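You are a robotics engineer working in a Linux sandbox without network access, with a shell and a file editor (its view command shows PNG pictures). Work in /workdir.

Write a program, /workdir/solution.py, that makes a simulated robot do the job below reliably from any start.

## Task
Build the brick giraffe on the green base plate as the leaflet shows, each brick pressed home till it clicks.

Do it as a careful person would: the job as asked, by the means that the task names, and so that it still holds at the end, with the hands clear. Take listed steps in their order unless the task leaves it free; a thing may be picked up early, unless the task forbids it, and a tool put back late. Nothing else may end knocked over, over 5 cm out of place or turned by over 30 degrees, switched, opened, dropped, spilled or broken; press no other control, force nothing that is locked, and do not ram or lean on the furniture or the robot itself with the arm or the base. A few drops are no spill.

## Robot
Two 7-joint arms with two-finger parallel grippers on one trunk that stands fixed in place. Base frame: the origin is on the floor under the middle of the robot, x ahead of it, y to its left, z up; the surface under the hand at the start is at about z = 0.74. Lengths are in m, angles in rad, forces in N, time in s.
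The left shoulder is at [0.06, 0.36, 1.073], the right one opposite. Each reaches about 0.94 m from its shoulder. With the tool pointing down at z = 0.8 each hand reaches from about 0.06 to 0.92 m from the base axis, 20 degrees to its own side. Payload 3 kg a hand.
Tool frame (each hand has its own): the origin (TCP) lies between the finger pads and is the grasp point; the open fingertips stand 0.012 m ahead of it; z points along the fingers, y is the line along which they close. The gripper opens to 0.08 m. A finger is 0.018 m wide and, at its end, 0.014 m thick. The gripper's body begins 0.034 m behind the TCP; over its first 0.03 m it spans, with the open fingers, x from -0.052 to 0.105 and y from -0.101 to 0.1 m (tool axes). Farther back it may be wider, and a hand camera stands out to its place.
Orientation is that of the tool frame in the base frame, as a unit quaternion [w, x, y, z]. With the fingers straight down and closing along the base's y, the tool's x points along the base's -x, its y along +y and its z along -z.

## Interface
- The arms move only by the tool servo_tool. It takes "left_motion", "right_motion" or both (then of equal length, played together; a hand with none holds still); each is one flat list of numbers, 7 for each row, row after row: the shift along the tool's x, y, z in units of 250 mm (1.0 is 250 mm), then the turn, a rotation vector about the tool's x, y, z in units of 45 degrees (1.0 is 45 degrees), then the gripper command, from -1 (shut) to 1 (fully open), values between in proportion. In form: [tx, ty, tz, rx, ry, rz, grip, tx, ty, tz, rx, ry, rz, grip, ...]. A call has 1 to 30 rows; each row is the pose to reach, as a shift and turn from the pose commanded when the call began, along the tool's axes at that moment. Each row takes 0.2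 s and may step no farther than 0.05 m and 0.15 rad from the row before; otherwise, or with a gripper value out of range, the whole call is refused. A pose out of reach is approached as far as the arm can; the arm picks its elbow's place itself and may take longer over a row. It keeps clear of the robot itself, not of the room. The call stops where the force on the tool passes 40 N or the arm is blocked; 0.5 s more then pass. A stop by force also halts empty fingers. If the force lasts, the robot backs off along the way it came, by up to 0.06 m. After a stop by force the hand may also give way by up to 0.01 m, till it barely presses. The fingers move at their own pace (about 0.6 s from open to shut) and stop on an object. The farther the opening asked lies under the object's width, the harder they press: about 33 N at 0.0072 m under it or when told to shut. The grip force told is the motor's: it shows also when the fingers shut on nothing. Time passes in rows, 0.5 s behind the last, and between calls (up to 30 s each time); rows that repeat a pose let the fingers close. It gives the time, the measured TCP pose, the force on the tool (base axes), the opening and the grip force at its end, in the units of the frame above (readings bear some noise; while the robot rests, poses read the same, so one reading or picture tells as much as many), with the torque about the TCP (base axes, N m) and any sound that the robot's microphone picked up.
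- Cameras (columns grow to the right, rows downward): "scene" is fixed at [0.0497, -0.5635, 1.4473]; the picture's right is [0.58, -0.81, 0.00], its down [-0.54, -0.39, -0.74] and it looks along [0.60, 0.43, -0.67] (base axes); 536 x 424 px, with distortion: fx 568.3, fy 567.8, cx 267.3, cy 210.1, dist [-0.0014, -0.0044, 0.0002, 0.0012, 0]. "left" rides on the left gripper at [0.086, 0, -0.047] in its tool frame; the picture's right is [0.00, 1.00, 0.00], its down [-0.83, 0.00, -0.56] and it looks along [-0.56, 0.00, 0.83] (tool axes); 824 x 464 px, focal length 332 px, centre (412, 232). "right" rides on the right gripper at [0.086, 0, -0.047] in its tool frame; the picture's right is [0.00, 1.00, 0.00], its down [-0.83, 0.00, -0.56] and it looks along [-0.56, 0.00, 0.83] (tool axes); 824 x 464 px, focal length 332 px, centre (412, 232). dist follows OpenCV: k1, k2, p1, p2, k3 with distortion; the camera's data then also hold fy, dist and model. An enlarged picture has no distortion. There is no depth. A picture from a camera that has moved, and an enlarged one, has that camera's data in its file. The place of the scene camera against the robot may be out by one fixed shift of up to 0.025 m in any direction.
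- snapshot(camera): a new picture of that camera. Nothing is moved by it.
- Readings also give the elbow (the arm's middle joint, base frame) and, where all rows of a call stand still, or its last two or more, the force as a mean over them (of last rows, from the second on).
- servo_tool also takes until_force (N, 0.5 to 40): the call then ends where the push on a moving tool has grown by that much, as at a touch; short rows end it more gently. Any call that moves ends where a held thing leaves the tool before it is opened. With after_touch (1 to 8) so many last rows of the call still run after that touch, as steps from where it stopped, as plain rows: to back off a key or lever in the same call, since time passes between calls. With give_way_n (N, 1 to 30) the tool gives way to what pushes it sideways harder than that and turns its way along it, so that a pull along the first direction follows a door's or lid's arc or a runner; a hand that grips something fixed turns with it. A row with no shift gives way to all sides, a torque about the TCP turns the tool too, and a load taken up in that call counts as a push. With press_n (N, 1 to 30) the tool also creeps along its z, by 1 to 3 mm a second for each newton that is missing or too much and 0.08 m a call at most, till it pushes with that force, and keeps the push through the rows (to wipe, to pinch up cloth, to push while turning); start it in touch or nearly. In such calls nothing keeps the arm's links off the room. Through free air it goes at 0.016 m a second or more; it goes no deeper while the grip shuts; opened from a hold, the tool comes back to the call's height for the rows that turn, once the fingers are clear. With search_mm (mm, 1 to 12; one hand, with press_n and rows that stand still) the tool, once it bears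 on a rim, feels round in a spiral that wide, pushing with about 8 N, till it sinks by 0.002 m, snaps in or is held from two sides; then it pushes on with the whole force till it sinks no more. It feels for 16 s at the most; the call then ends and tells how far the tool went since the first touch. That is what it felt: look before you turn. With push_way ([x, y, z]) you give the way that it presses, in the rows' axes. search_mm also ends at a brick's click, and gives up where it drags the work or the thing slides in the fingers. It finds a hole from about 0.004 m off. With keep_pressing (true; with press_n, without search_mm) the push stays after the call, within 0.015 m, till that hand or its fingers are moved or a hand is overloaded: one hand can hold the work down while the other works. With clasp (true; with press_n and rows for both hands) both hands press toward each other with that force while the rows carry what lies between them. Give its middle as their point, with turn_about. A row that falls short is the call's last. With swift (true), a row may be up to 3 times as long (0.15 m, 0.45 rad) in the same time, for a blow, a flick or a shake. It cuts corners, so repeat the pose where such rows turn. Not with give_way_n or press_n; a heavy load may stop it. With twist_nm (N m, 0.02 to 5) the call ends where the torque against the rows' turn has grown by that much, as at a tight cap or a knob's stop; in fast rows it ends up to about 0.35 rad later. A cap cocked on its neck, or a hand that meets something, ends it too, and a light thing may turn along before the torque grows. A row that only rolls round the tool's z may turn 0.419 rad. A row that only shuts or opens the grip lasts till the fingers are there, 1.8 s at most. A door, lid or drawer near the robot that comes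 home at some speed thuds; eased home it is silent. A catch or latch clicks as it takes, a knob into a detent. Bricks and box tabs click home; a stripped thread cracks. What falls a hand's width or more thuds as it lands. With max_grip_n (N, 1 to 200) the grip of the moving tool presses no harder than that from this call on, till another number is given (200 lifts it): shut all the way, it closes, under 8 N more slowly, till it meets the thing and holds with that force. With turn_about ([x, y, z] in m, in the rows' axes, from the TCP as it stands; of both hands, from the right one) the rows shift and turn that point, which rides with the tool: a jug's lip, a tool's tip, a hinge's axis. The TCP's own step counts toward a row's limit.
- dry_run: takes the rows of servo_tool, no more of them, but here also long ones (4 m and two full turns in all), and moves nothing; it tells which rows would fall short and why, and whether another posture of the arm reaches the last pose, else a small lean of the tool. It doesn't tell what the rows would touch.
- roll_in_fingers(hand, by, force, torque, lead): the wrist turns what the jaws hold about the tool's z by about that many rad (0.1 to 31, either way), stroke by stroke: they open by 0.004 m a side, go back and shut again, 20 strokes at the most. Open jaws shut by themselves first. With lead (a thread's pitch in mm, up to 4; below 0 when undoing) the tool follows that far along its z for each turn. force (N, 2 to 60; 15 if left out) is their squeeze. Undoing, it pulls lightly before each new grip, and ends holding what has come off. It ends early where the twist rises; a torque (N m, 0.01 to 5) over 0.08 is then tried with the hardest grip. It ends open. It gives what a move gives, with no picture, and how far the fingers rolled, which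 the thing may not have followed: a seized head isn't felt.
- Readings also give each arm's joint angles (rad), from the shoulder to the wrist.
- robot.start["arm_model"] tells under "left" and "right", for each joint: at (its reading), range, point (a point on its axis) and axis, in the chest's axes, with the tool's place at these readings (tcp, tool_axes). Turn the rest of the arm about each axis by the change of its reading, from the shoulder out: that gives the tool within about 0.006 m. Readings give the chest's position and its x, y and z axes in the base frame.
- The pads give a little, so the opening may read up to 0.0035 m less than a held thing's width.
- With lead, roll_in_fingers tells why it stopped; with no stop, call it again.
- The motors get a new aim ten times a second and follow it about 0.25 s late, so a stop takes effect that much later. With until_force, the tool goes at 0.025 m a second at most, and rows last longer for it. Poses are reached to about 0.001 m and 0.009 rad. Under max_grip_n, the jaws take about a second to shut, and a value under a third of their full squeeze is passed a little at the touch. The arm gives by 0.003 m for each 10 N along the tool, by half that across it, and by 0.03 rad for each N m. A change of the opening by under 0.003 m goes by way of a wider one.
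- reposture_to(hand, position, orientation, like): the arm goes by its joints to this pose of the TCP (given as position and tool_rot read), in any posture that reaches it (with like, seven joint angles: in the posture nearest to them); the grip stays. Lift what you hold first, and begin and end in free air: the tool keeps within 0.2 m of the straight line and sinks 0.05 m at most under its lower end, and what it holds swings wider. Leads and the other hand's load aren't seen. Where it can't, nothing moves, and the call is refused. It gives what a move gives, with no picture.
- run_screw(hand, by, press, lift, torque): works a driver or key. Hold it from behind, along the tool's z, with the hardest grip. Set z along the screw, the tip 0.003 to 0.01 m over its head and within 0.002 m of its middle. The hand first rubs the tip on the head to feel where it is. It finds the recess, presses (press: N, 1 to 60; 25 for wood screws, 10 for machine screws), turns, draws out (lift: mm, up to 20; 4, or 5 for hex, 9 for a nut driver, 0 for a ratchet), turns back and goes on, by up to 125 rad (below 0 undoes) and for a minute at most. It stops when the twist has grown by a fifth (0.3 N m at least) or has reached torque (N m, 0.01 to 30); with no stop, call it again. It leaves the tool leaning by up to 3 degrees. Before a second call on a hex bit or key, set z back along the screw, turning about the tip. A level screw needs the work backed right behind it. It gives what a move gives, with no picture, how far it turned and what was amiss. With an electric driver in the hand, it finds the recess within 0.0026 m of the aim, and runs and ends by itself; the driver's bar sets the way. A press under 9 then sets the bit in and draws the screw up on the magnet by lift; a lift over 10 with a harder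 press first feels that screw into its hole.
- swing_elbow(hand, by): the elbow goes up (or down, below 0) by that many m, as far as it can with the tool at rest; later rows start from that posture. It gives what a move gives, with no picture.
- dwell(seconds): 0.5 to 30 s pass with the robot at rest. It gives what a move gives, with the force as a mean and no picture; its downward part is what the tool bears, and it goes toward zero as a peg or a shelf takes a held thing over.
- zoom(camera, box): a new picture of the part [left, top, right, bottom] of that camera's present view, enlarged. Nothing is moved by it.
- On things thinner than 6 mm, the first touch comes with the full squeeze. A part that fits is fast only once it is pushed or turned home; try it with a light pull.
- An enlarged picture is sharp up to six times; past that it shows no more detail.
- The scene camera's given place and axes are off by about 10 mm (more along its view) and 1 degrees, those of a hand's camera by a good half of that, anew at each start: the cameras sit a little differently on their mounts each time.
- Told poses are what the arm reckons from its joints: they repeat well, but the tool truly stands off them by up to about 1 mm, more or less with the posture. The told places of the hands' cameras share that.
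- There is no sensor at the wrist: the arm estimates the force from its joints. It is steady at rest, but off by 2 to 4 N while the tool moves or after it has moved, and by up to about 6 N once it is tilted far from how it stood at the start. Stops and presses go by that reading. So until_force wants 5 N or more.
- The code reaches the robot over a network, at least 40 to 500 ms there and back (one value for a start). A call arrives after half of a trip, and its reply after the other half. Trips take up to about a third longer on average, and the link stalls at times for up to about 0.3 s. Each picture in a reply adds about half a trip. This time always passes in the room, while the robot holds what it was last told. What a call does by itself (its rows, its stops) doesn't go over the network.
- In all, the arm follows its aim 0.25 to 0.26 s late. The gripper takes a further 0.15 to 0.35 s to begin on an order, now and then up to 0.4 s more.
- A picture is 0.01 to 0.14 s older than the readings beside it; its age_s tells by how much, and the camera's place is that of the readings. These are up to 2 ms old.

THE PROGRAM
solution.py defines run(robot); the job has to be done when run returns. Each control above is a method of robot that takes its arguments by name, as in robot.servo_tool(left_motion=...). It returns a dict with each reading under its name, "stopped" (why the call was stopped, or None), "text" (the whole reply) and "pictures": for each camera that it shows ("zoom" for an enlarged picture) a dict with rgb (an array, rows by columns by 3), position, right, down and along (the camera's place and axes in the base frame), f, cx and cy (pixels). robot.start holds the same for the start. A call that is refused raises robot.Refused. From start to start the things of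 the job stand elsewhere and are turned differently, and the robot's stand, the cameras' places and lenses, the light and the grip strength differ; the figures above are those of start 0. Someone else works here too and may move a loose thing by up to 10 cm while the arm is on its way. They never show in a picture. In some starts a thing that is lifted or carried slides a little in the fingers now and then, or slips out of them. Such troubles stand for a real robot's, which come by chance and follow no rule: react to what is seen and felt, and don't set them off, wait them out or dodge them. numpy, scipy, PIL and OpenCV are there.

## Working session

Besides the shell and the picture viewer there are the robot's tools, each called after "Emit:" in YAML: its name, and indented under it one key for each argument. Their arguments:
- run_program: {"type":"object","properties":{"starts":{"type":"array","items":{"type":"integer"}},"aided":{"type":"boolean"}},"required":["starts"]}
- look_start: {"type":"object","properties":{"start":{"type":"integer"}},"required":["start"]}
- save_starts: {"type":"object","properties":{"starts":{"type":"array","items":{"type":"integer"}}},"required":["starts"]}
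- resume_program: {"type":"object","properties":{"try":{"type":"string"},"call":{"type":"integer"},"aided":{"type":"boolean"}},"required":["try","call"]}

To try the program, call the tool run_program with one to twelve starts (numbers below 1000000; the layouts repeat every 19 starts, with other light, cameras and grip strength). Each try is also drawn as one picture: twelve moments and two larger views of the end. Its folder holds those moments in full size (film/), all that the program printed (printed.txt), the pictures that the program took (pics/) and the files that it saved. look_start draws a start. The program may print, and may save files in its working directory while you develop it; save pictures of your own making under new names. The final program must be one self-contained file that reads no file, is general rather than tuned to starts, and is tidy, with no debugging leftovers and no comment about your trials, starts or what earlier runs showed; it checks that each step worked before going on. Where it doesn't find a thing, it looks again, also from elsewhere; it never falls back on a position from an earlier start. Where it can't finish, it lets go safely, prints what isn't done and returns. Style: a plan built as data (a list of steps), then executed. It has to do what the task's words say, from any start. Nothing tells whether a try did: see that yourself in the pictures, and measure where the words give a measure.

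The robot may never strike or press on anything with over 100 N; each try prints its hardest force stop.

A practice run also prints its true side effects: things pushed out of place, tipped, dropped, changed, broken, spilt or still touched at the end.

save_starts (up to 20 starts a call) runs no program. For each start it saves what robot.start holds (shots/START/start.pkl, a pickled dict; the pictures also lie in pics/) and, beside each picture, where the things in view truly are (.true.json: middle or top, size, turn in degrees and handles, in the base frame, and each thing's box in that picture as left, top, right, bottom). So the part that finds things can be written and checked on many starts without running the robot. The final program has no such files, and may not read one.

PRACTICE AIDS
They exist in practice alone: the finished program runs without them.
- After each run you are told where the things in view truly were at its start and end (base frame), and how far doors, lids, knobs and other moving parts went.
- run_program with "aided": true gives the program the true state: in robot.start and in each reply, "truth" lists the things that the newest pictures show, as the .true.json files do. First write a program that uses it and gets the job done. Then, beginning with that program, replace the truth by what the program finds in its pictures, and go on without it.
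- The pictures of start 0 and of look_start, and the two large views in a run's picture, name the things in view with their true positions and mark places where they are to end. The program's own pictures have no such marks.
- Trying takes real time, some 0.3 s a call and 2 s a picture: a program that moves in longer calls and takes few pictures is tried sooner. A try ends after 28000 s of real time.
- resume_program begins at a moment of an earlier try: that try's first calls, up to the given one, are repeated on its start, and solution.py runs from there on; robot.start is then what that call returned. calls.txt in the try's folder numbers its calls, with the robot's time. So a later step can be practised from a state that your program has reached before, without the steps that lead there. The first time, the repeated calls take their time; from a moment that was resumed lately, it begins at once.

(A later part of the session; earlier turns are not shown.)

Emit:
run_program:
  starts: [104,105,106,107,108,109,110,111,112,113,114,115]

```text
start 104: the program ran to its end; ended at 656 s after 278 calls; force stops 0; side effects: none; picture: runs/028_start104/film.png
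truly, at the start (base frame, m): green base plate middle [0.557, -0.048, 0.754], turned 91.0 degrees; black two-by-two brick middle [0.563, -0.167, 0.761], turned -28.0 degrees; black two-by-two brick middle [0.475, -0.166, 0.761], turned -150.0 degrees; light green two-by-two brick middle [0.468, -0.107, 0.761], turned -135.0 degrees; yellow two-by-two brick middle [0.644, -0.356, 0.761], turned 30.0 degrees; yellow two-by-two brick middle [0.66, -0.018, 0.761], turned -83.0 degrees; yellow two-by-two brick middle [0.418, 0.401, 0.752], turned -21.0 degrees; yellow two-by-two brick middle [0.392, -0.309, 0.752], turned 61.0 degrees; yellow two-by-six brick middle [0.469, 0.258, 0.761], turned 116.0 degrees; yellow two-by-two sloped brick middle [0.654, 0.152, 0.761], turned -178.0 degrees; brown two-by-two brick middle [0.552, 0.328, 0.761], turned -1.0 degrees; yellow two-by-two brick middle [0.389, 0.341, 0.752], turned -177.0 degrees; yellow two-by-two sloped brick middle [0.557, 0.407, 0.752], turned 67.0 degrees; brown two-by-two brick middle [0.698, -0.247, 0.761], turned 7.0 degrees; yellow two-by-two brick middle [0.494, 0.409, 0.752], turned 73.0 degrees; brown two-by-two brick middle [0.486, 0.113, 0.761], turned -172.0 degrees
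truly, at the end (base frame, m): green base plate middle [0.56, -0.047, 0.754], turned 92.0 degrees; black two-by-two brick middle [0.56, -0.031, 0.767], turned 2.0 degrees; black two-by-two brick middle [0.562, -0.095, 0.767], turned -178.0 degrees; light green two-by-two brick middle [0.59, 0.019, 0.767], turned -178.0 degrees; yellow two-by-two brick middle [0.562, -0.095, 0.805], turned 2.0 degrees; yellow two-by-two brick middle [0.562, -0.095, 0.786], turned -88.0 degrees; yellow two-by-two brick middle [0.56, -0.031, 0.921], turned -88.0 degrees; yellow two-by-six brick middle [0.561, -0.063, 0.825], turned 92.0 degrees; yellow two-by-two sloped brick middle [0.562, -0.095, 0.844], turned -88.0 degrees; brown two-by-two brick middle [0.56, -0.031, 0.902], turned 2.0 degrees; yellow two-by-two brick middle [0.56, -0.031, 0.805], turned -178.0 degrees; yellow two-by-two sloped brick middle [0.561, -0.063, 0.863], turned -88.0 degrees; brown two-by-two brick middle [0.561, -0.063, 0.844], turned 92.0 degrees; yellow two-by-two brick middle [0.56, -0.031, 0.786], turned 2.0 degrees; yellow two-by-three brick middle [0.56, -0.023, 0.94], turned 92.0 degrees; yellow two-by-three sloped brick middle [0.56, -0.023, 0.959], turned 92.0 degrees
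20 of 20 bricks are built in
real 1190 sim 655.6

start 105: the program ran to its end; ended at 809 s after 325 calls; force stops 0; side effects: none; picture: runs/028_start105/film.png
truly, at the start (base frame, m): green base plate middle [0.417, -0.102, 0.754], turned 68.0 degrees; black two-by-two brick middle [0.528, -0.071, 0.761], turned -27.0 degrees; black two-by-two brick middle [0.578, -0.302, 0.761], turned 31.0 degrees; light green two-by-two brick middle [0.349, -0.407, 0.761], turned 96.0 degrees; yellow two-by-two brick middle [0.556, -0.459, 0.761], turned 179.0 degrees; yellow two-by-two brick middle [0.49, -0.305, 0.761], turned 6.0 degrees; yellow two-by-two brick middle [0.357, 0.03, 0.761], turned 120.0 degrees; yellow two-by-two brick middle [0.542, -0.229, 0.761], turned -93.0 degrees; yellow two-by-six brick middle [0.352, 0.244, 0.761], turned -69.0 degrees; yellow two-by-two sloped brick middle [0.446, 0.079, 0.761], turned 170.0 degrees; brown two-by-two brick middle [0.653, 0.277, 0.752], turned 84.0 degrees; yellow two-by-two brick middle [0.522, 0.246, 0.761], turned 50.0 degrees; yellow two-by-two sloped brick middle [0.367, 0.095, 0.761], turned 51.0 degrees; brown two-by-two brick middle [0.41, -0.418, 0.761], turned -69.0 degrees; yellow two-by-two brick middle [0.581, 0.093, 0.761], turned 164.0 degrees; brown two-by-two brick middle [0.478, 0.025, 0.761], turned -71.0 degrees
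truly, at the end (base frame, m): green base plate middle [0.415, -0.105, 0.754], turned 68.0 degrees; black two-by-two brick middle [0.433, -0.06, 0.767], turned -22.0 degrees; black two-by-two brick middle [0.409, -0.12, 0.767], turned 68.0 degrees; light green two-by-two brick middle [0.362, -0.152, 0.767], turned -112.0 degrees; yellow two-by-two brick middle [0.408, -0.12, 0.921], turned 158.0 degrees; yellow two-by-two brick middle [0.409, -0.12, 0.844], turned 68.0 degrees; yellow two-by-two brick middle [0.433, -0.06, 0.806], turned 158.0 degrees; yellow two-by-two brick middle [0.433, -0.06, 0.786], turned -112.0 degrees; yellow two-by-six brick middle [0.421, -0.09, 0.825], turned -112.0 degrees; yellow two-by-two sloped brick middle [0.42, -0.09, 0.863], turned 68.0 degrees; brown two-by-two brick middle [0.408, -0.12, 0.902], turned 68.0 degrees; yellow two-by-two brick middle [0.409, -0.12, 0.806], turned 68.0 degrees; yellow two-by-two sloped brick middle [0.432, -0.06, 0.844], turned 68.0 degrees; brown two-by-two brick middle [0.409, -0.12, 0.863], turned -21.0 degrees; yellow two-by-two brick middle [0.409, -0.12, 0.786], turned 158.0 degrees; brown two-by-two brick middle [0.421, -0.09, 0.844], turned -112.0 degrees
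  trouble: the brick slipped out of the fingers
20 of 20 bricks are built in
real 1430 sim 808.4

start 106: the program ran to its end; ended at 699 s after 306 calls; force stops 0; side effects: none; picture: runs/028_start106/film.png
truly, at the start (base frame, m): green base plate middle [0.442, -0.176, 0.754], turned 12.0 degrees; black two-by-two brick middle [0.42, -0.512, 0.761], turned -66.0 degrees; black two-by-two brick middle [0.306, -0.486, 0.761], turned 88.0 degrees; light green two-by-two brick middle [0.363, -0.448, 0.761], turned -87.0 degrees; yellow two-by-two brick middle [0.357, -0.317, 0.761], turned 150.0 degrees; yellow two-by-two brick middle [0.284, -0.431, 0.761], turned 63.0 degrees; yellow two-by-two brick middle [0.376, -0.025, 0.761], turned 27.0 degrees; yellow two-by-two brick middle [0.469, -0.484, 0.761], turned -179.0 degrees; yellow two-by-six brick middle [0.357, 0.174, 0.761], turned -91.0 degrees; yellow two-by-two sloped brick middle [0.511, 0.075, 0.761], turned -133.0 degrees; brown two-by-two brick middle [0.294, 0.101, 0.761], turned 67.0 degrees; yellow two-by-two brick middle [0.605, 0.2, 0.752], turned 53.0 degrees; yellow two-by-two sloped brick middle [0.415, 0.123, 0.761], turned -175.0 degrees; brown two-by-two brick middle [0.488, -0.309, 0.761], turned 41.0 degrees; yellow two-by-two brick middle [0.453, -0.001, 0.761], turned -73.0 degrees; brown two-by-two brick middle [0.497, 0.215, 0.761], turned 51.0 degrees
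truly, at the end (base frame, m): green base plate middle [0.443, -0.176, 0.754], turned 12.0 degrees; black two-by-two brick middle [0.49, -0.166, 0.767], turned -78.0 degrees; black two-by-two brick middle [0.427, -0.179, 0.767], turned -168.0 degrees; light green two-by-two brick middle [0.373, -0.158, 0.767], turned -78.0 degrees; yellow two-by-two brick middle [0.427, -0.179, 0.921], turned 102.0 degrees; yellow two-by-two brick middle [0.427, -0.179, 0.882], turned -168.0 degrees; yellow two-by-two brick middle [0.427, -0.179, 0.786], turned 12.0 degrees; yellow two-by-two brick middle [0.49, -0.166, 0.805], turned -168.0 degrees; yellow two-by-six brick middle [0.458, -0.172, 0.825], turned -168.0 degrees; yellow two-by-two sloped brick middle [0.458, -0.172, 0.863], turned 12.0 degrees; brown two-by-two brick middle [0.458, -0.172, 0.844], turned 12.0 degrees; yellow two-by-two brick middle [0.427, -0.179, 0.805], turned 12.0 degrees; yellow two-by-two sloped brick middle [0.489, -0.166, 0.844], turned 12.0 degrees; brown two-by-two brick middle [0.427, -0.179, 0.863], turned 12.0 degrees; yellow two-by-two brick middle [0.49, -0.166, 0.786], turned -78.0 degrees; brown two-by-two brick middle [0.427, -0.179, 0.901], turned 12.0 degrees
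  trouble: no yellow 2x2 is to be seen
20 of 20 bricks are built in
real 1264 sim 698.8

start 107: the program ran to its end; ended at 1093 s after 454 calls; force stops 0; side effects: none; picture: runs/028_start107/film.png
truly, at the start (base frame, m): green base plate middle [0.707, -0.148, 0.754], turned 91.0 degrees; black two-by-two brick middle [0.838, -0.433, 0.761], turned -1.0 degrees; black two-by-two brick middle [0.616, -0.491, 0.761], turned 56.0 degrees; light green two-by-two brick middle [0.837, -0.292, 0.761], turned 22.0 degrees; yellow two-by-two brick middle [0.54, -0.499, 0.752], turned 37.0 degrees; yellow two-by-two brick middle [0.829, -0.219, 0.761], turned 139.0 degrees; yellow two-by-two brick middle [0.718, -0.024, 0.761], turned -6.0 degrees; yellow two-by-two brick middle [0.606, -0.401, 0.761], turned 42.0 degrees; yellow two-by-six brick middle [0.748, 0.323, 0.752], turned 41.0 degrees; yellow two-by-two sloped brick middle [0.543, 0.201, 0.752], turned 80.0 degrees; brown two-by-two brick middle [0.803, 0.128, 0.761], turned 95.0 degrees; yellow two-by-two brick middle [0.856, -0.105, 0.761], turned -115.0 degrees; yellow two-by-two sloped brick middle [0.839, 0.019, 0.761], turned -29.0 degrees; brown two-by-two brick middle [0.829, -0.372, 0.761], turned 139.0 degrees; yellow two-by-two brick middle [0.679, 0.22, 0.761], turned 138.0 degrees; brown two-by-two brick middle [0.622, -0.091, 0.761], turned 136.0 degrees
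truly, at the end (base frame, m): green base plate middle [0.71, -0.151, 0.754], turned 90.0 degrees; black two-by-two brick middle [0.71, -0.167, 0.767], turned 0.0 degrees; black two-by-two brick middle [0.709, -0.103, 0.767], turned 90.0 degrees; light green two-by-two brick middle [0.678, -0.215, 0.767], turned 0.0 degrees; yellow two-by-two brick middle [0.71, -0.167, 0.882], turned 91.0 degrees; yellow two-by-two brick middle [0.71, -0.167, 0.786], turned -180.0 degrees; yellow two-by-two brick middle [0.709, -0.103, 0.786], turned 0.0 degrees; yellow two-by-two brick middle [0.71, -0.167, 0.805], turned 0.0 degrees; yellow two-by-six brick middle [0.71, -0.135, 0.825], turned -90.0 degrees; yellow two-by-two sloped brick middle [0.709, -0.135, 0.863], turned 90.0 degrees; brown two-by-two brick middle [0.71, -0.167, 0.901], turned 91.0 degrees; yellow two-by-two brick middle [0.709, -0.103, 0.806], turned -180.0 degrees; yellow two-by-two sloped brick middle [0.709, -0.103, 0.844], turned 90.0 degrees; brown two-by-two brick middle [0.71, -0.167, 0.863], turned -179.0 degrees; yellow two-by-two brick middle [0.71, -0.167, 0.844], turned -179.0 degrees; brown two-by-two brick middle [0.71, -0.135, 0.844], turned -180.0 degrees
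  trouble: the brick is not where it was seen
20 of 20 bricks are built in
real 1749 sim 1093.2

start 108: the program ran to its end; ended at 848 s after 360 calls; force stops 0; side effects: none; picture: runs/028_start108/film.png
truly, at the start (base frame, m): green base plate middle [0.575, -0.077, 0.754], turned -162.0 degrees; black two-by-two brick middle [0.522, -0.359, 0.761], turned 2.0 degrees; black two-by-two brick middle [0.616, -0.208, 0.761], turned -121.0 degrees; light green two-by-two brick middle [0.458, -0.272, 0.761], turned 162.0 degrees; yellow two-by-two brick middle [0.56, -0.246, 0.761], turned -23.0 degrees; yellow two-by-two brick middle [0.447, -0.028, 0.761], turned -176.0 degrees; yellow two-by-two brick middle [0.392, 0.192, 0.761], turned 156.0 degrees; yellow two-by-two brick middle [0.389, -0.089, 0.761], turned 168.0 degrees; yellow two-by-six brick middle [0.594, 0.296, 0.761], turned -86.0 degrees; yellow two-by-two sloped brick middle [0.354, 0.375, 0.752], turned 47.0 degrees; brown two-by-two brick middle [0.449, 0.267, 0.761], turned -23.0 degrees; yellow two-by-two brick middle [0.494, 0.1, 0.761], turned -6.0 degrees; yellow two-by-two sloped brick middle [0.77, 0.246, 0.752], turned 60.0 degrees; brown two-by-two brick middle [0.341, -0.384, 0.752], turned 48.0 degrees; yellow two-by-two brick middle [0.549, 0.15, 0.761], turned -164.0 degrees; brown two-by-two brick middle [0.612, 0.146, 0.761], turned -20.0 degrees
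truly, at the end (base frame, m): green base plate middle [0.59, -0.076, 0.754], turned -163.0 degrees; black two-by-two brick middle [0.605, -0.071, 0.767], turned 17.0 degrees; black two-by-two brick middle [0.544, -0.09, 0.767], turned -163.0 degrees; light green two-by-two brick middle [0.66, -0.087, 0.767], turned -163.0 degrees; yellow two-by-two brick middle [0.605, -0.071, 0.786], turned 17.0 degrees; yellow two-by-two brick middle [0.544, -0.09, 0.786], turned -163.0 degrees; yellow two-by-two brick middle [0.605, -0.071, 0.882], turned -163.0 degrees; yellow two-by-two brick middle [0.605, -0.071, 0.805], turned -163.0 degrees; yellow two-by-six brick middle [0.575, -0.081, 0.825], turned -163.0 degrees; yellow two-by-two sloped brick middle [0.575, -0.081, 0.863], turned -162.0 degrees; brown two-by-two brick middle [0.605, -0.071, 0.863], turned 17.0 degrees; yellow two-by-two brick middle [0.544, -0.09, 0.806], turned 17.0 degrees; yellow two-by-two sloped brick middle [0.544, -0.09, 0.844], turned -162.0 degrees; brown two-by-two brick middle [0.605, -0.071, 0.901], turned -73.0 degrees; yellow two-by-two brick middle [0.605, -0.071, 0.844], turned -163.0 degrees; brown two-by-two brick middle [0.575, -0.081, 0.844], turned 108.0 degrees
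  trouble: the model is not where it was
20 of 20 bricks are built in
real 1441 sim 848.1

start 109: the program ran to its end; ended at 972 s after 373 calls; force stops 0; side effects: none; picture: runs/028_start109/film.png
truly, at the start (base frame, m): green base plate middle [0.527, -0.071, 0.754], turned -92.0 degrees; black two-by-two brick middle [0.74, -0.12, 0.761], turned 70.0 degrees; black two-by-two brick middle [0.657, -0.423, 0.761], turned -89.0 degrees; light green two-by-two brick middle [0.706, -0.413, 0.761], turned -70.0 degrees; yellow two-by-two brick middle [0.694, -0.261, 0.761], turned -134.0 degrees; yellow two-by-two brick middle [0.603, -0.275, 0.761], turned -161.0 degrees; yellow two-by-two brick middle [0.688, 0.029, 0.761], turned 92.0 degrees; yellow two-by-two brick middle [0.6, -0.41, 0.761], turned -174.0 degrees; yellow two-by-six brick middle [0.521, 0.388, 0.752], turned -164.0 degrees; yellow two-by-two sloped brick middle [0.517, 0.172, 0.761], turned -155.0 degrees; brown two-by-two brick middle [0.75, 0.433, 0.752], turned 50.0 degrees; yellow two-by-two brick middle [0.735, 0.248, 0.761], turned 33.0 degrees; yellow two-by-two sloped brick middle [0.618, 0.438, 0.752], turned 113.0 degrees; brown two-by-two brick middle [0.643, -0.331, 0.761], turned -62.0 degrees; yellow two-by-two brick middle [0.691, 0.108, 0.761], turned 127.0 degrees; brown two-by-two brick middle [0.611, 0.124, 0.761], turned -138.0 degrees
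truly, at the end (base frame, m): green base plate middle [0.527, -0.073, 0.754], turned -93.0 degrees; black two-by-two brick middle [0.529, -0.025, 0.767], turned 87.0 degrees; black two-by-two brick middle [0.526, -0.089, 0.767], turned -93.0 degrees; light green two-by-two brick middle [0.492, -0.135, 0.767], turned -93.0 degrees; yellow two-by-two brick middle [0.526, -0.089, 0.786], turned -93.0 degrees; yellow two-by-two brick middle [0.529, -0.025, 0.786], turned 177.0 degrees; yellow two-by-two brick middle [0.529, -0.025, 0.805], turned 87.0 degrees; yellow two-by-two brick middle [0.526, -0.089, 0.805], turned 177.0 degrees; yellow two-by-six brick middle [0.528, -0.057, 0.825], turned 87.0 degrees; yellow two-by-two sloped brick middle [0.529, -0.025, 0.844], turned 87.0 degrees; brown two-by-two brick middle [0.525, -0.088, 0.902], turned 87.0 degrees; yellow two-by-two brick middle [0.525, -0.088, 0.921], turned -3.0 degrees; yellow two-by-two sloped brick middle [0.527, -0.057, 0.863], turned 87.0 degrees; brown two-by-two brick middle [0.526, -0.089, 0.863], turned -93.0 degrees; yellow two-by-two brick middle [0.526, -0.089, 0.844], turned 87.0 degrees; brown two-by-two brick middle [0.528, -0.057, 0.844], turned 177.0 degrees
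  trouble: the brick slipped out of the fingers
20 of 20 bricks are built in
real 1715 sim 972.2

start 110: the program ran to its end; ended at 636 s after 310 calls; force stops 0; side effects: none; picture: runs/028_start110/film.png
truly, at the start (base frame, m): green base plate middle [0.453, 0.001, 0.754], turned -169.0 degrees; black two-by-two brick middle [0.368, 0.108, 0.761], turned -91.0 degrees; black two-by-two brick middle [0.378, -0.354, 0.761], turned 87.0 degrees; light green two-by-two brick middle [0.352, -0.302, 0.761], turned -159.0 degrees; yellow two-by-two brick middle [0.546, -0.239, 0.761], turned 107.0 degrees; yellow two-by-two brick middle [0.445, -0.115, 0.761], turned 105.0 degrees; yellow two-by-two brick middle [0.308, 0.081, 0.761], turned -56.0 degrees; yellow two-by-two brick middle [0.433, -0.295, 0.761], turned -44.0 degrees; yellow two-by-six brick middle [0.377, 0.314, 0.761], turned 169.0 degrees; yellow two-by-two sloped brick middle [0.463, 0.412, 0.752], turned -26.0 degrees; brown two-by-two brick middle [0.331, -0.089, 0.761], turned 164.0 degrees; yellow two-by-two brick middle [0.382, 0.449, 0.752], turned -107.0 degrees; yellow two-by-two sloped brick middle [0.324, 0.157, 0.761], turned 69.0 degrees; brown two-by-two brick middle [0.509, -0.144, 0.761], turned 104.0 degrees; yellow two-by-two brick middle [0.476, 0.111, 0.761], turned 103.0 degrees; brown two-by-two brick middle [0.411, 0.248, 0.761], turned -22.0 degrees
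truly, at the end (base frame, m): green base plate middle [0.452, -0.001, 0.754], turned -169.0 degrees; black two-by-two brick middle [0.499, 0.008, 0.767], turned -79.0 degrees; black two-by-two brick middle [0.436, -0.004, 0.767], turned 101.0 degrees; light green two-by-two brick middle [0.383, 0.018, 0.767], turned -79.0 degrees; yellow two-by-two brick middle [0.436, -0.004, 0.844], turned 101.0 degrees; yellow two-by-two brick middle [0.499, 0.008, 0.786], turned 101.0 degrees; yellow two-by-two brick middle [0.436, -0.004, 0.805], turned -79.0 degrees; yellow two-by-two brick middle [0.436, -0.004, 0.921], turned -79.0 degrees; yellow two-by-six brick middle [0.468, 0.002, 0.825], turned -169.0 degrees; yellow two-by-two sloped brick middle [0.468, 0.002, 0.863], turned 11.0 degrees; brown two-by-two brick middle [0.468, 0.002, 0.844], turned -79.0 degrees; yellow two-by-two brick middle [0.436, -0.004, 0.882], turned -169.0 degrees; yellow two-by-two sloped brick middle [0.499, 0.008, 0.844], turned 11.0 degrees; brown two-by-two brick middle [0.436, -0.004, 0.863], turned 101.0 degrees; yellow two-by-two brick middle [0.436, -0.004, 0.786], turned 101.0 degrees; brown two-by-two brick middle [0.436, -0.004, 0.901], turned 11.0 degrees
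20 of 20 bricks are built in
real 1169 sim 635.7

start 111: the program ran to its end; ended at 810 s after 369 calls; force stops 0; side effects: none; picture: runs/028_start111/film.png
truly, at the start (base frame, m): green base plate middle [0.569, 0.134, 0.754], turned 3.0 degrees; black two-by-two brick middle [0.483, 0.024, 0.761], turned 175.0 degrees; black two-by-two brick middle [0.715, -0.238, 0.761], turned 62.0 degrees; light green two-by-two brick middle [0.485, -0.155, 0.761], turned 31.0 degrees; yellow two-by-two brick middle [0.669, -0.037, 0.761], turned 60.0 degrees; yellow two-by-two brick middle [0.564, -0.039, 0.761], turned 141.0 degrees; yellow two-by-two brick middle [0.623, 0.51, 0.752], turned -175.0 degrees; yellow two-by-two brick middle [0.452, -0.036, 0.761], turned -1.0 degrees; yellow two-by-six brick middle [0.529, 0.368, 0.761], turned -89.0 degrees; yellow two-by-two sloped brick middle [0.718, 0.212, 0.761], turned 4.0 degrees; brown two-by-two brick middle [0.717, 0.495, 0.752], turned -116.0 degrees; yellow two-by-two brick middle [0.607, 0.349, 0.761], turned 97.0 degrees; yellow two-by-two sloped brick middle [0.634, 0.421, 0.761], turned 113.0 degrees; brown two-by-two brick middle [0.691, -0.154, 0.761], turned 88.0 degrees; yellow two-by-two brick middle [0.693, 0.049, 0.761], turned -168.0 degrees; brown two-by-two brick middle [0.471, 0.275, 0.761], turned 95.0 degrees
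truly, at the end (base frame, m): green base plate middle [0.57, 0.135, 0.754], turned 4.0 degrees; black two-by-two brick middle [0.523, 0.132, 0.767], turned -176.0 degrees; black two-by-two brick middle [0.586, 0.136, 0.767], turned 93.0 degrees; light green two-by-two brick middle [0.636, 0.107, 0.767], turned 3.0 degrees; yellow two-by-two brick middle [0.586, 0.136, 0.805], turned 93.0 degrees; yellow two-by-two brick middle [0.586, 0.136, 0.786], turned -177.0 degrees; yellow two-by-two brick middle [0.586, 0.135, 0.921], turned -176.0 degrees; yellow two-by-two brick middle [0.523, 0.132, 0.805], turned 3.0 degrees; yellow two-by-six brick middle [0.555, 0.134, 0.825], turned 4.0 degrees; yellow two-by-two sloped brick middle [0.555, 0.134, 0.863], turned -176.0 degrees; brown two-by-two brick middle [0.586, 0.135, 0.863], turned -86.0 degrees; yellow two-by-two brick middle [0.586, 0.136, 0.844], turned 94.0 degrees; yellow two-by-two sloped brick middle [0.523, 0.132, 0.844], turned -177.0 degrees; brown two-by-two brick middle [0.586, 0.135, 0.902], turned 94.0 degrees; yellow two-by-two brick middle [0.523, 0.132, 0.786], turned -177.0 degrees; brown two-by-two brick middle [0.555, 0.134, 0.844], turned 94.0 degrees
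  trouble: the brick did not stay on its studs
20 of 20 bricks are built in
real 1543 sim 809.5

start 112: the program ran to its end; ended at 656 s after 306 calls; force stops 0; side effects: none; picture: runs/028_start112/film.png
truly, at the start (base frame, m): green base plate middle [0.457, -0.098, 0.754], turned 91.0 degrees; black two-by-two brick middle [0.583, -0.048, 0.761], turned 21.0 degrees; black two-by-two brick middle [0.393, -0.395, 0.761], turned 166.0 degrees; light green two-by-two brick middle [0.293, -0.411, 0.752], turned -27.0 degrees; yellow two-by-two brick middle [0.592, -0.388, 0.761], turned 179.0 degrees; yellow two-by-two brick middle [0.563, -0.327, 0.761], turned 153.0 degrees; yellow two-by-two brick middle [0.343, -0.007, 0.761], turned -146.0 degrees; yellow two-by-two brick middle [0.512, -0.43, 0.761], turned -151.0 degrees; yellow two-by-six brick middle [0.505, 0.066, 0.761], turned 173.0 degrees; yellow two-by-two sloped brick middle [0.341, 0.051, 0.761], turned -97.0 degrees; brown two-by-two brick middle [0.295, 0.32, 0.752], turned -109.0 degrees; yellow two-by-two brick middle [0.594, 0.017, 0.761], turned 160.0 degrees; yellow two-by-two sloped brick middle [0.482, 0.183, 0.761], turned -155.0 degrees; brown two-by-two brick middle [0.344, -0.149, 0.761], turned 177.0 degrees; yellow two-by-two brick middle [0.427, 0.153, 0.761], turned -43.0 degrees; brown two-by-two brick middle [0.548, -0.111, 0.761], turned 147.0 degrees
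truly, at the end (base frame, m): green base plate middle [0.457, -0.093, 0.754], turned 89.0 degrees; black two-by-two brick middle [0.457, -0.141, 0.767], turned -1.0 degrees; black two-by-two brick middle [0.457, -0.077, 0.767], turned 179.0 degrees; light green two-by-two brick middle [0.49, -0.029, 0.767], turned 89.0 degrees; yellow two-by-two brick middle [0.457, -0.077, 0.882], turned 179.0 degrees; yellow two-by-two brick middle [0.458, -0.077, 0.844], turned 179.0 degrees; yellow two-by-two brick middle [0.457, -0.077, 0.786], turned 179.0 degrees; yellow two-by-two brick middle [0.457, -0.077, 0.921], turned -91.0 degrees; yellow two-by-six brick middle [0.457, -0.109, 0.825], turned -91.0 degrees; yellow two-by-two sloped brick middle [0.457, -0.141, 0.844], turned -91.0 degrees; brown two-by-two brick middle [0.457, -0.077, 0.901], turned -91.0 degrees; yellow two-by-two brick middle [0.457, -0.141, 0.786], turned 89.0 degrees; yellow two-by-two sloped brick middle [0.457, -0.109, 0.863], turned -91.0 degrees; brown two-by-two brick middle [0.457, -0.109, 0.844], turned -91.0 degrees; yellow two-by-two brick middle [0.457, -0.141, 0.805], turned -91.0 degrees; brown two-by-two brick middle [0.457, -0.077, 0.863], turned 179.0 degrees
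20 of 20 bricks are built in
real 1167 sim 656.2

start 113: the program ran to its end; ended at 1037 s after 423 calls; force stops 0; side effects: none; picture: runs/028_start113/film.png
truly, at the start (base frame, m): green base plate middle [0.691, -0.144, 0.754], turned -177.0 degrees; black two-by-two brick middle [0.531, 0.022, 0.761], turned -147.0 degrees; black two-by-two brick middle [0.489, -0.199, 0.761], turned -170.0 degrees; light green two-by-two brick middle [0.729, -0.443, 0.761], turned 154.0 degrees; yellow two-by-two brick middle [0.559, -0.461, 0.761], turned 3.0 degrees; yellow two-by-two brick middle [0.609, -0.313, 0.761], turned -15.0 degrees; yellow two-by-two brick middle [0.671, 0.048, 0.761], turned 59.0 degrees; yellow two-by-two brick middle [0.617, -0.053, 0.761], turned -164.0 degrees; yellow two-by-six brick middle [0.561, 0.392, 0.752], turned -169.0 degrees; yellow two-by-two sloped brick middle [0.576, 0.261, 0.761], turned 100.0 degrees; brown two-by-two brick middle [0.693, 0.205, 0.761], turned 76.0 degrees; yellow two-by-two brick middle [0.66, 0.27, 0.761], turned 81.0 degrees; yellow two-by-two sloped brick middle [0.591, 0.141, 0.761], turned 28.0 degrees; brown two-by-two brick middle [0.519, -0.14, 0.761], turned 83.0 degrees; yellow two-by-two brick middle [0.58, 0.333, 0.752], turned 145.0 degrees; brown two-by-two brick middle [0.714, 0.12, 0.761], turned 55.0 degrees
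truly, at the end (base frame, m): green base plate middle [0.697, -0.147, 0.754], turned -176.0 degrees; black two-by-two brick middle [0.649, -0.151, 0.767], turned -176.0 degrees; black two-by-two brick middle [0.713, -0.146, 0.767], turned -176.0 degrees; light green two-by-two brick middle [0.763, -0.175, 0.767], turned -176.0 degrees; yellow two-by-two brick middle [0.713, -0.146, 0.805], turned 4.0 degrees; yellow two-by-two brick middle [0.713, -0.146, 0.786], turned 4.0 degrees; yellow two-by-two brick middle [0.649, -0.151, 0.805], turned 94.0 degrees; yellow two-by-two brick middle [0.649, -0.151, 0.786], turned -176.0 degrees; yellow two-by-six brick middle [0.681, -0.149, 0.825], turned -176.0 degrees; yellow two-by-two sloped brick middle [0.681, -0.149, 0.863], turned -176.0 degrees; brown two-by-two brick middle [0.712, -0.147, 0.902], turned 4.0 degrees; yellow two-by-two brick middle [0.712, -0.147, 0.882], turned 4.0 degrees; yellow two-by-two sloped brick middle [0.649, -0.151, 0.844], turned -176.0 degrees; brown two-by-two brick middle [0.681, -0.149, 0.844], turned 94.0 degrees; yellow two-by-two brick middle [0.712, -0.147, 0.921], turned 94.0 degrees; brown two-by-two brick middle [0.712, -0.147, 0.863], turned -176.0 degrees
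  trouble: the brick slipped out of the fingers
  trouble: the brick slipped out of the fingers
  trouble: the brick slipped out of the fingers
20 of 20 bricks are built in
real 1657 sim 1037.3

start 114: the program ran to its end; ended at 804 s after 322 calls; force stops 0; side effects: none; picture: runs/028_start114/film.png
truly, at the start (base frame, m): green base plate middle [0.619, -0.155, 0.754], turned -80.0 degrees; black two-by-two brick middle [0.748, -0.082, 0.761], turned 17.0 degrees; black two-by-two brick middle [0.702, -0.46, 0.761], turned -33.0 degrees; light green two-by-two brick middle [0.728, -0.321, 0.761], turned -17.0 degrees; yellow two-by-two brick middle [0.519, -0.151, 0.761], turned 43.0 degrees; yellow two-by-two brick middle [0.601, -0.416, 0.761], turned 135.0 degrees; yellow two-by-two brick middle [0.55, 0.368, 0.752], turned -97.0 degrees; yellow two-by-two brick middle [0.719, -0.003, 0.761], turned 69.0 degrees; yellow two-by-six brick middle [0.551, 0.235, 0.761], turned 148.0 degrees; yellow two-by-two sloped brick middle [0.439, 0.099, 0.752], turned -14.0 degrees; brown two-by-two brick middle [0.658, 0.226, 0.761], turned 74.0 degrees; yellow two-by-two brick middle [0.76, -0.194, 0.761], turned 172.0 degrees; yellow two-by-two sloped brick middle [0.584, 0.005, 0.761], turned 84.0 degrees; brown two-by-two brick middle [0.712, -0.172, 0.761], turned -9.0 degrees; yellow two-by-two brick middle [0.73, 0.139, 0.761], turned 169.0 degrees; brown two-by-two brick middle [0.638, 0.173, 0.761], turned -68.0 degrees
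truly, at the end (base frame, m): green base plate middle [0.622, -0.153, 0.754], turned -79.0 degrees; black two-by-two brick middle [0.631, -0.2, 0.767], turned 11.0 degrees; black two-by-two brick middle [0.619, -0.138, 0.767], turned 11.0 degrees; light green two-by-two brick middle [0.642, -0.085, 0.767], turned 11.0 degrees; yellow two-by-two brick middle [0.631, -0.2, 0.786], turned 11.0 degrees; yellow two-by-two brick middle [0.631, -0.2, 0.806], turned 101.0 degrees; yellow two-by-two brick middle [0.618, -0.137, 0.921], turned -79.0 degrees; yellow two-by-two brick middle [0.619, -0.138, 0.806], turned 101.0 degrees; yellow two-by-six brick middle [0.625, -0.169, 0.825], turned 101.0 degrees; yellow two-by-two sloped brick middle [0.625, -0.169, 0.863], turned -79.0 degrees; brown two-by-two brick middle [0.618, -0.137, 0.902], turned 101.0 degrees; yellow two-by-two brick middle [0.619, -0.138, 0.786], turned -169.0 degrees; yellow two-by-two sloped brick middle [0.631, -0.2, 0.844], turned -79.0 degrees; brown two-by-two brick middle [0.625, -0.169, 0.844], turned -80.0 degrees; yellow two-by-two brick middle [0.619, -0.137, 0.844], turned -169.0 degrees; brown two-by-two brick middle [0.619, -0.137, 0.863], turned -79.0 degrees
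perhaps not done: 1 of the joints were not heard to click home
20 of 20 bricks are built in
real 1338 sim 803.6

start 115: the program ran to its end; ended at 632 s after 275 calls; force stops 0; side effects: none; picture: runs/028_start115/film.png
truly, at the start (base frame, m): green base plate middle [0.504, -0.147, 0.754], turned 176.0 degrees; black two-by-two brick middle [0.706, -0.339, 0.761], turned 84.0 degrees; black two-by-two brick middle [0.5, -0.459, 0.761], turned -165.0 degrees; light green two-by-two brick middle [0.642, -0.102, 0.761], turned -139.0 degrees; yellow two-by-two brick middle [0.69, -0.174, 0.761], turned 87.0 degrees; yellow two-by-two brick middle [0.576, -0.425, 0.761], turned 155.0 degrees; yellow two-by-two brick middle [0.766, 0.153, 0.752], turned -44.0 degrees; yellow two-by-two brick middle [0.522, -0.301, 0.761], turned 82.0 degrees; yellow two-by-six brick middle [0.551, 0.065, 0.761], turned -120.0 degrees; yellow two-by-two sloped brick middle [0.541, 0.249, 0.761], turned -167.0 degrees; brown two-by-two brick middle [0.503, 0.377, 0.752], turned -95.0 degrees; yellow two-by-two brick middle [0.613, 0.175, 0.761], turned -16.0 degrees; yellow two-by-two sloped brick middle [0.471, 0.002, 0.761], turned 131.0 degrees; brown two-by-two brick middle [0.491, -0.41, 0.761], turned -91.0 degrees; yellow two-by-two brick middle [0.438, 0.368, 0.752], turned -120.0 degrees; brown two-by-two brick middle [0.7, 0.346, 0.752], turned -31.0 degrees
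truly, at the end (base frame, m): green base plate middle [0.502, -0.144, 0.754], turned 177.0 degrees; black two-by-two brick middle [0.55, -0.147, 0.767], turned 87.0 degrees; black two-by-two brick middle [0.487, -0.143, 0.767], turned 177.0 degrees; light green two-by-two brick middle [0.44, -0.109, 0.767], turned -93.0 degrees; yellow two-by-two brick middle [0.487, -0.143, 0.786], turned 87.0 degrees; yellow two-by-two brick middle [0.487, -0.143, 0.805], turned 177.0 degrees; yellow two-by-two brick middle [0.486, -0.143, 0.921], turned -93.0 degrees; yellow two-by-two brick middle [0.55, -0.147, 0.806], turned 87.0 degrees; yellow two-by-six brick middle [0.519, -0.145, 0.825], turned 177.0 degrees; yellow two-by-two sloped brick middle [0.519, -0.145, 0.863], turned -3.0 degrees; brown two-by-two brick middle [0.486, -0.143, 0.902], turned -93.0 degrees; yellow two-by-two brick middle [0.487, -0.143, 0.844], turned -3.0 degrees; yellow two-by-two sloped brick middle [0.551, -0.147, 0.844], turned -3.0 degrees; brown two-by-two brick middle [0.519, -0.145, 0.844], turned 87.0 degrees; yellow two-by-two brick middle [0.487, -0.144, 0.882], turned -93.0 degrees; brown two-by-two brick middle [0.487, -0.144, 0.863], turned -3.0 degrees
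20 of 20 bricks are built in
real 1159 sim 632.2
```

```bash
cd /workdir; grep -n "loose [1-9]\|pop" runs/028_start114/trace.txt | head -5; n=$(grep -n "loose [1-9]" runs/028_start114/trace.txt | head -1 | cut -d: -f1); sed -n "$((n-45)),$((n+2))p" runs/028_start114/trace.txt | cut -c1-210
```

```text
598:  771.9   -> press_home loose 1
623:  800.0   -> press_home loose 1
  710.9 lower 
  714.7     play l 4 {'until_force': 9} [ 625.  -140.9  995.7] h-79.5 tilt2.3 err [0.3 0.4 0.5] F [ 0.  -1.6  2.4] op 0.0146 g 36.0  
  716.0     play l 2 {'until_force': 9} [ 624.8 -141.2  993.4] h-79.4 tilt1.8 err [-0.  -0.1 -0.3] F [ 0.3 -1.1  1.7] op 0.0146 g 35.7  
  718.3     play l 6 {'until_force': 6} [ 625.4 -141.5  990.5] h-79.4 tilt2.1 err [ 0.6 -0.3  5.8] F [ 0.3 -0.7  1.5] op 0.0146 g 36.0 STOP stopped in row 6 (left hand): the force on the tool changed by as much
  718.3   -> lower rel [-0.3 -0.8  4.3] r[-0.3  0.   0.2]
  718.3   -> set_on False rel [-0.3 -0.8  4.3] r[-0.3  0.   0.2]
  718.3 caught 
  720.1     play l 5  [ 624.8 -141.  1003.3] h-79.4 tilt2.0 err [-0.6  0.5 -0.2] F [ 0.2 -0.7  0.5] op 0.0146 g 36.5  
  720.1     look 58 left f=332
  720.1     locate stayed_or_lifted sup 0.73 seen 2.55 [-0.8 -0.8  0.2] r[-0.   0.   0.1]
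  720.1     locate stayed_or_lifted sup 0.41 seen 2.39 [ 0.1 -0.6 -3.2] r[ 0.3 -0.1 -0.3]
  720.1   -> caught False
  728.5     play l 4  [ 624.7 -141.2 1027.9] h-79.4 tilt2.1 err [-0.1 -0.2 -0.4] F [ 0.4 -1.5  0.7] op 0.0146 g 36.2  
  729.8     play l 2  [ 624.8 -141.4 1026.9] h-80.0 tilt2.4 err [ 0.1 -0.1  0.7] F [ 0.7 -1.8  0.9] op 0.0146 g 36.6  
  729.8 sight 
  729.8     look 59 left f=466
  729.8     locate measure sup 0.75 seen 0.05 [ 0.  0. -0.] r[ 0.  -0.2  0. ]
  729.8     locate sight sup 0.74 seen 0.28 [-0.8 -0.4  0.3] r[-0.   0.   0.1]
  729.8   -> sight plate [ 619.4 -154.4  748.2] h100.5 tilt0.0 grip [ 3.2 -0.  20.6] h-180.0 tilt2.3
  729.8 set_on 
  729.8 lower 
  733.5     play l 4 {'until_force': 9} [ 625.1 -141.5  995.3] h-79.5 tilt2.4 err [-0.1  0.5 -0.3] F [-0.9 -0.7  1.6] op 0.0146 g 35.8  
  734.8     play l 2 {'until_force': 9} [ 625.1 -141.2  993.9] h-79.4 tilt2.0 err [-0.1  0.5 -0.2] F [-1.3 -2.   1.5] op 0.0146 g 36.1  
  736.8     play l 6 {'until_force': 6} [ 625.6 -142.3  987.1] h-79.4 tilt2.0 err [ 0.5 -0.8  2. ] F [ 1.2 -0.9  5.3] op 0.0146 g 36.6  
  736.8   -> lower rel [-0.3 -0.4  0.5] r[-0.3 -0.3  0. ]
  739.3     play l 8 {'press_n': 10} [ 625.5 -142.1  986.3] h-79.4 tilt2.3 err [-0.1  0.2 -0.8] F [ 0.1 -2.2  9.1] op 0.0146 g 36.2  
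  741.8     play l 8 {'press_n': 16} [ 625.4 -142.1  986.2] h-79.4 tilt2.4 err [-0.1  0.  -0.1] F [ 0.5 -1.6 15. ] op 0.0146 g 36.2  
  741.8     look 60 left f=593
  741.8     locate measure sup 0.69 seen 0.05 [ 0.2 -0.1  0.1] r[-0.1  0.2  0. ]
  741.8     locate measure sup 0.63 seen 0.06 [ 8.3 -0.5 -7.6] r[  0.1 -40.1   0.1]
  741.8   -> set_on True rel [-0.  -0.4 -0.3] r[-0.6  0.2  0. ]
  741.8 press_home 
  744.8     play l 4  [ 624.3 -141.  1021. ] h-79.4 tilt2.2 err [ -1.1   1.1 -10.2] F [ 0.5 -1.9  0.1] op 0.0276 g 0.0  
  747.5     play l 6 {'until_force': 9} [ 625.9 -144.9  985.2] h-79.4 tilt0.0 err [0.1 0.2 0.7] F [-0.2 -2.3  1. ] op 0.0276 g 0.1  
  748.8     play l 1  [ 625.8 -145.   985.5] h-79.4 tilt0.0 err [-0.1 -0.1  0.3] F [ 0.5 -2.   1. ] op 0.0148 g 35.8  
  751.3     play l 8 {'press_n': 16} [ 625.4 -144.7  985.3] h-79.4 tilt0.6 err [-0.4  0.3 -0.2] F [ 1.7 -3.5 14.8] op 0.0148 g 36.3  
  753.8     play l 4  [ 624.2 -143.5 1020.6] h-79.4 tilt0.2 err [-1.2  1.2 -9.7] F [ 0.  -0.8  0.3] op 0.0279 g 0.0  
  756.6     play l 6 {'until_force': 9} [ 625.7 -145.4  983.7] h-79.4 tilt0.2 err [-0.1 -0.3 -0.8] F [ 0.  -1.4  0.9] op 0.0279 g 0.0  
  758.0     play l 1  [ 625.8 -145.3  983.8] h-79.4 tilt0.2 err [0.1 0.1 0.1] F [ 0.5 -0.8  0.9] op 0.015 g 36.3  
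  760.5     play l 8 {'press_n': 16} [ 625.3 -144.9  983.7] h-79.4 tilt0.6 err [-0.5  0.4 -0.1] F [ 2.1 -2.5 15.6] op 0.015 g 36.2  
  762.8     play l 4  [ 623.5 -143.6 1018.1] h-79.5 tilt0.4 err [ -1.8   1.3 -10.6] F [ 1.3 -2.3  0.3] op 0.028 g 0.0  
  765.5     play l 6 {'until_force': 9} [ 626.2 -145.3  983.9] h-79.4 tilt0.3 err [ 0.4 -0.2 -0.6] F [ 1.1 -1.8  1.4] op 0.028 g 0.1  
  766.9     play l 1  [ 626.5 -145.4  984.3] h-79.4 tilt0.3 err [ 0.3 -0.1  0.4] F [ 0.6 -2.3  1.3] op 0.0148 g 35.9  
  769.4     play l 8 {'press_n': 16} [ 625.7 -144.6  984.4] h-79.4 tilt0.2 err [-0.8  0.8  0.1] F [ 2.6 -4.3 13.9] op 0.0148 g 36.8  
  771.9     play l 4  [ 624.9 -143.7 1020. ] h-79.5 tilt0.6 err [-0.8  0.9 -9.4] F [-0.1 -2.8  0.5] op 0.0279 g 0.1  
  771.9   -> press_home loose 1
  771.9 carry_out ======== 19 black horn
  771.9 pick left black horn [486.9 314.8 740.2] h-0.0 tilt0.0 up 1.00 grip [ 0.   0.  18.5] h-90.0 tilt0.0 open 0.030 cost 0.84
```

```bash
cd /workdir; n=$(grep -n "did not stay" runs/028_start111/trace.txt | head -1 | cut -d: -f1); sed -n "$((n-32)),$((n+3))p" runs/028_start111/trace.txt | cut -c1-210; grep -n "survey\|inspect" runs/028_start111/trace.txt | cut -c1-200
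```

```text
  527.2     play r 8 {'press_n': 20} [585.4 135.  950.6] h-176.4 tilt0.6 err [-1.  -0.2 -0.3] F [-0.3  1.7 19.4] op 0.0307 g 43.5  
  527.2   -> set_on False rel [-0.2 -0.1  3.2] r[ 0.5 -0.3 -0.1]
  527.2 caught 
  528.8     play r 5  [584.5 134.1 950.5] h-176.4 tilt0.4 err [ -0.9  -0.9 -13.1] F [-0.4  2.2  0.5] op 0.0307 g 43.2  
  530.3     play r 5  [584.7 134.3 963. ] h-176.4 tilt0.5 err [-0.7 -0.7 -0.6] F [-0.9  2.1 -1.4] op 0.0307 g 42.9  
  530.3     look 52 right f=332
  530.3     locate stayed_or_lifted sup 0.62 seen 2.89 [ 0.1  0.2 -0.9] r[ 0.  -0.  -0.2]
  530.3     locate stayed_or_lifted sup 0.49 seen 2.82 [ 2.5  1.6 -5.7] r[ 0.2  0.5 -0.3]
  530.3   -> caught False
  536.9     play r 4  [584.6 134.6 988. ] h-176.4 tilt0.4 err [-0.1  0.3  0. ] F [-1.7  2.9  0.8] op 0.0307 g 42.9  
  537.8     play r 2  [586.1 135.2 987.9] h-176.3 tilt0.9 err [ 0.4 -0.1  0.5] F [-1.9  2.6  1. ] op 0.0307 g 43.3  
  537.8 sight 
  537.8     look 53 right f=533
  537.8     locate measure sup 0.79 seen 0.52 [-0.  0. -0.] r[ 0.1  0.  -0. ]
  537.8     locate sight sup 0.76 seen 0.36 [ 0.6 -0.9  2.8] r[ 0.  -0.   0.4]
  537.8   -> sight plate [570.4 133.2 752. ] h4.1 tilt0.0 grip [-8.   0.2 18.8] h180.0 tilt0.6
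  537.8 set_on 
  537.8 lower 
  540.9     play r 4 {'until_force': 9} [585.7 134.5 959. ] h-176.0 tilt0.7 err [-0.6 -0.  -0.2] F [ 0.   2.6 -1.6] op 0.0307 g 43.2  
  541.8     play r 2 {'until_force': 9} [585.8 134.1 957.9] h-176.0 tilt0.7 err [-0.2 -0.4  0.2] F [-0.3  2.3 -1.4] op 0.0307 g 42.9  
  543.6     play r 6 {'until_force': 6} [586.6 134.9 951.1] h-175.5 tilt0.6 err [0.6 0.7 2.4] F [-0.3  1.1  2.4] op 0.0307 g 42.7  
  543.6   -> lower rel [0.3 0.4 0.9] r[0.  0.1 0.4]
  545.7     play r 8 {'press_n': 20} [586.4 134.8 950.9] h-175.5 tilt0.5 err [-0.2 -0.1 -0.2] F [ 1.3  2.  21.2] op 0.0307 g 43.1  
  547.9     play r 8 {'press_n': 30} [586.3 134.6 950.8] h-175.5 tilt0.7 err [-0.1 -0.2 -0.1] F [ 1.3  2.1 30.3] op 0.0307 g 43.1  
  547.9     look 54 right f=611
  547.9     locate measure sup 0.79 seen 0.52 [ 0.1 -0.   0. ] r[-0.  0. -0.]
  547.9   -> set_on True rel [0.2 0.3 0.7] r[ 0.5 -0.4  0.4]
  547.9 press_home 
  550.8     play r 4  [584.1 132.1 974.3] h-175.5 tilt0.6 err [ -2.2  -2.5 -21.5] F [-0.6  1.9 -0.1] op 0.0437 g 0.1  
  552.8     play r 5 {'until_force': 9} [585.9 135.1 950.7] h-176.0 tilt0.3 err [-0.4  0.8  0.8] F [-1.6  2.3  0.5] op 0.0437 g 0.0  
  554.1     play r 1  [585.9 135.  950.8] h-176.0 tilt0.3 err [ 0.  -0.1  0.1] F [-1.4  2.   0.5] op 0.0 g 33.4  
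  556.1     play r 4  [586.1 134.9 995.1] h-176.0 tilt0.3 err [ 0.2 -0.1 -0.7] F [ 0.1 -0.2 -0.6] op 0.0434 g 0.1  
  556.1 PRINT   trouble: the brick did not stay on its studs
  556.1 recover 
  556.1 survey 
  561.8     play r 26  [ 502.2 -238.  1008.8] h-0.0 tilt15.1 err [-0.5 -0.7  0.2] F [-0.3  1.8 -0.6] op 0.0801 g 0.1  
27:   64.8 survey 
37:   86.4   -> survey plate [568.2 133.3 748.6] h3.5 tilt0.0 stock {}
519:  556.1 survey 
529:  571.6 inspect yellow None [723. 221. 760.] up 1.00 m0.000
532:  604.6   -> inspect ['yellow 2x3 [715. 219. 764.] up 0.00 m0.198']
533:  604.6   -> survey plate [570.4 133.2 748.6] h4.1 tilt0.0 stock {}
545:  631.1 inspect yellow 2x3 [527. 347. 764.] up 0.00 m0.000
548:  634.4   -> inspect ['yellow 2x3 [528. 346. 764.] up -0.00 m0.121']
559:  656.9 inspect yellow 2x3 [584. 364. 766.] up 0.85 m0.000
562:  660.2   -> inspect ['yellow 2x3 [592. 360. 760.] up 1.00 m0.319']
```

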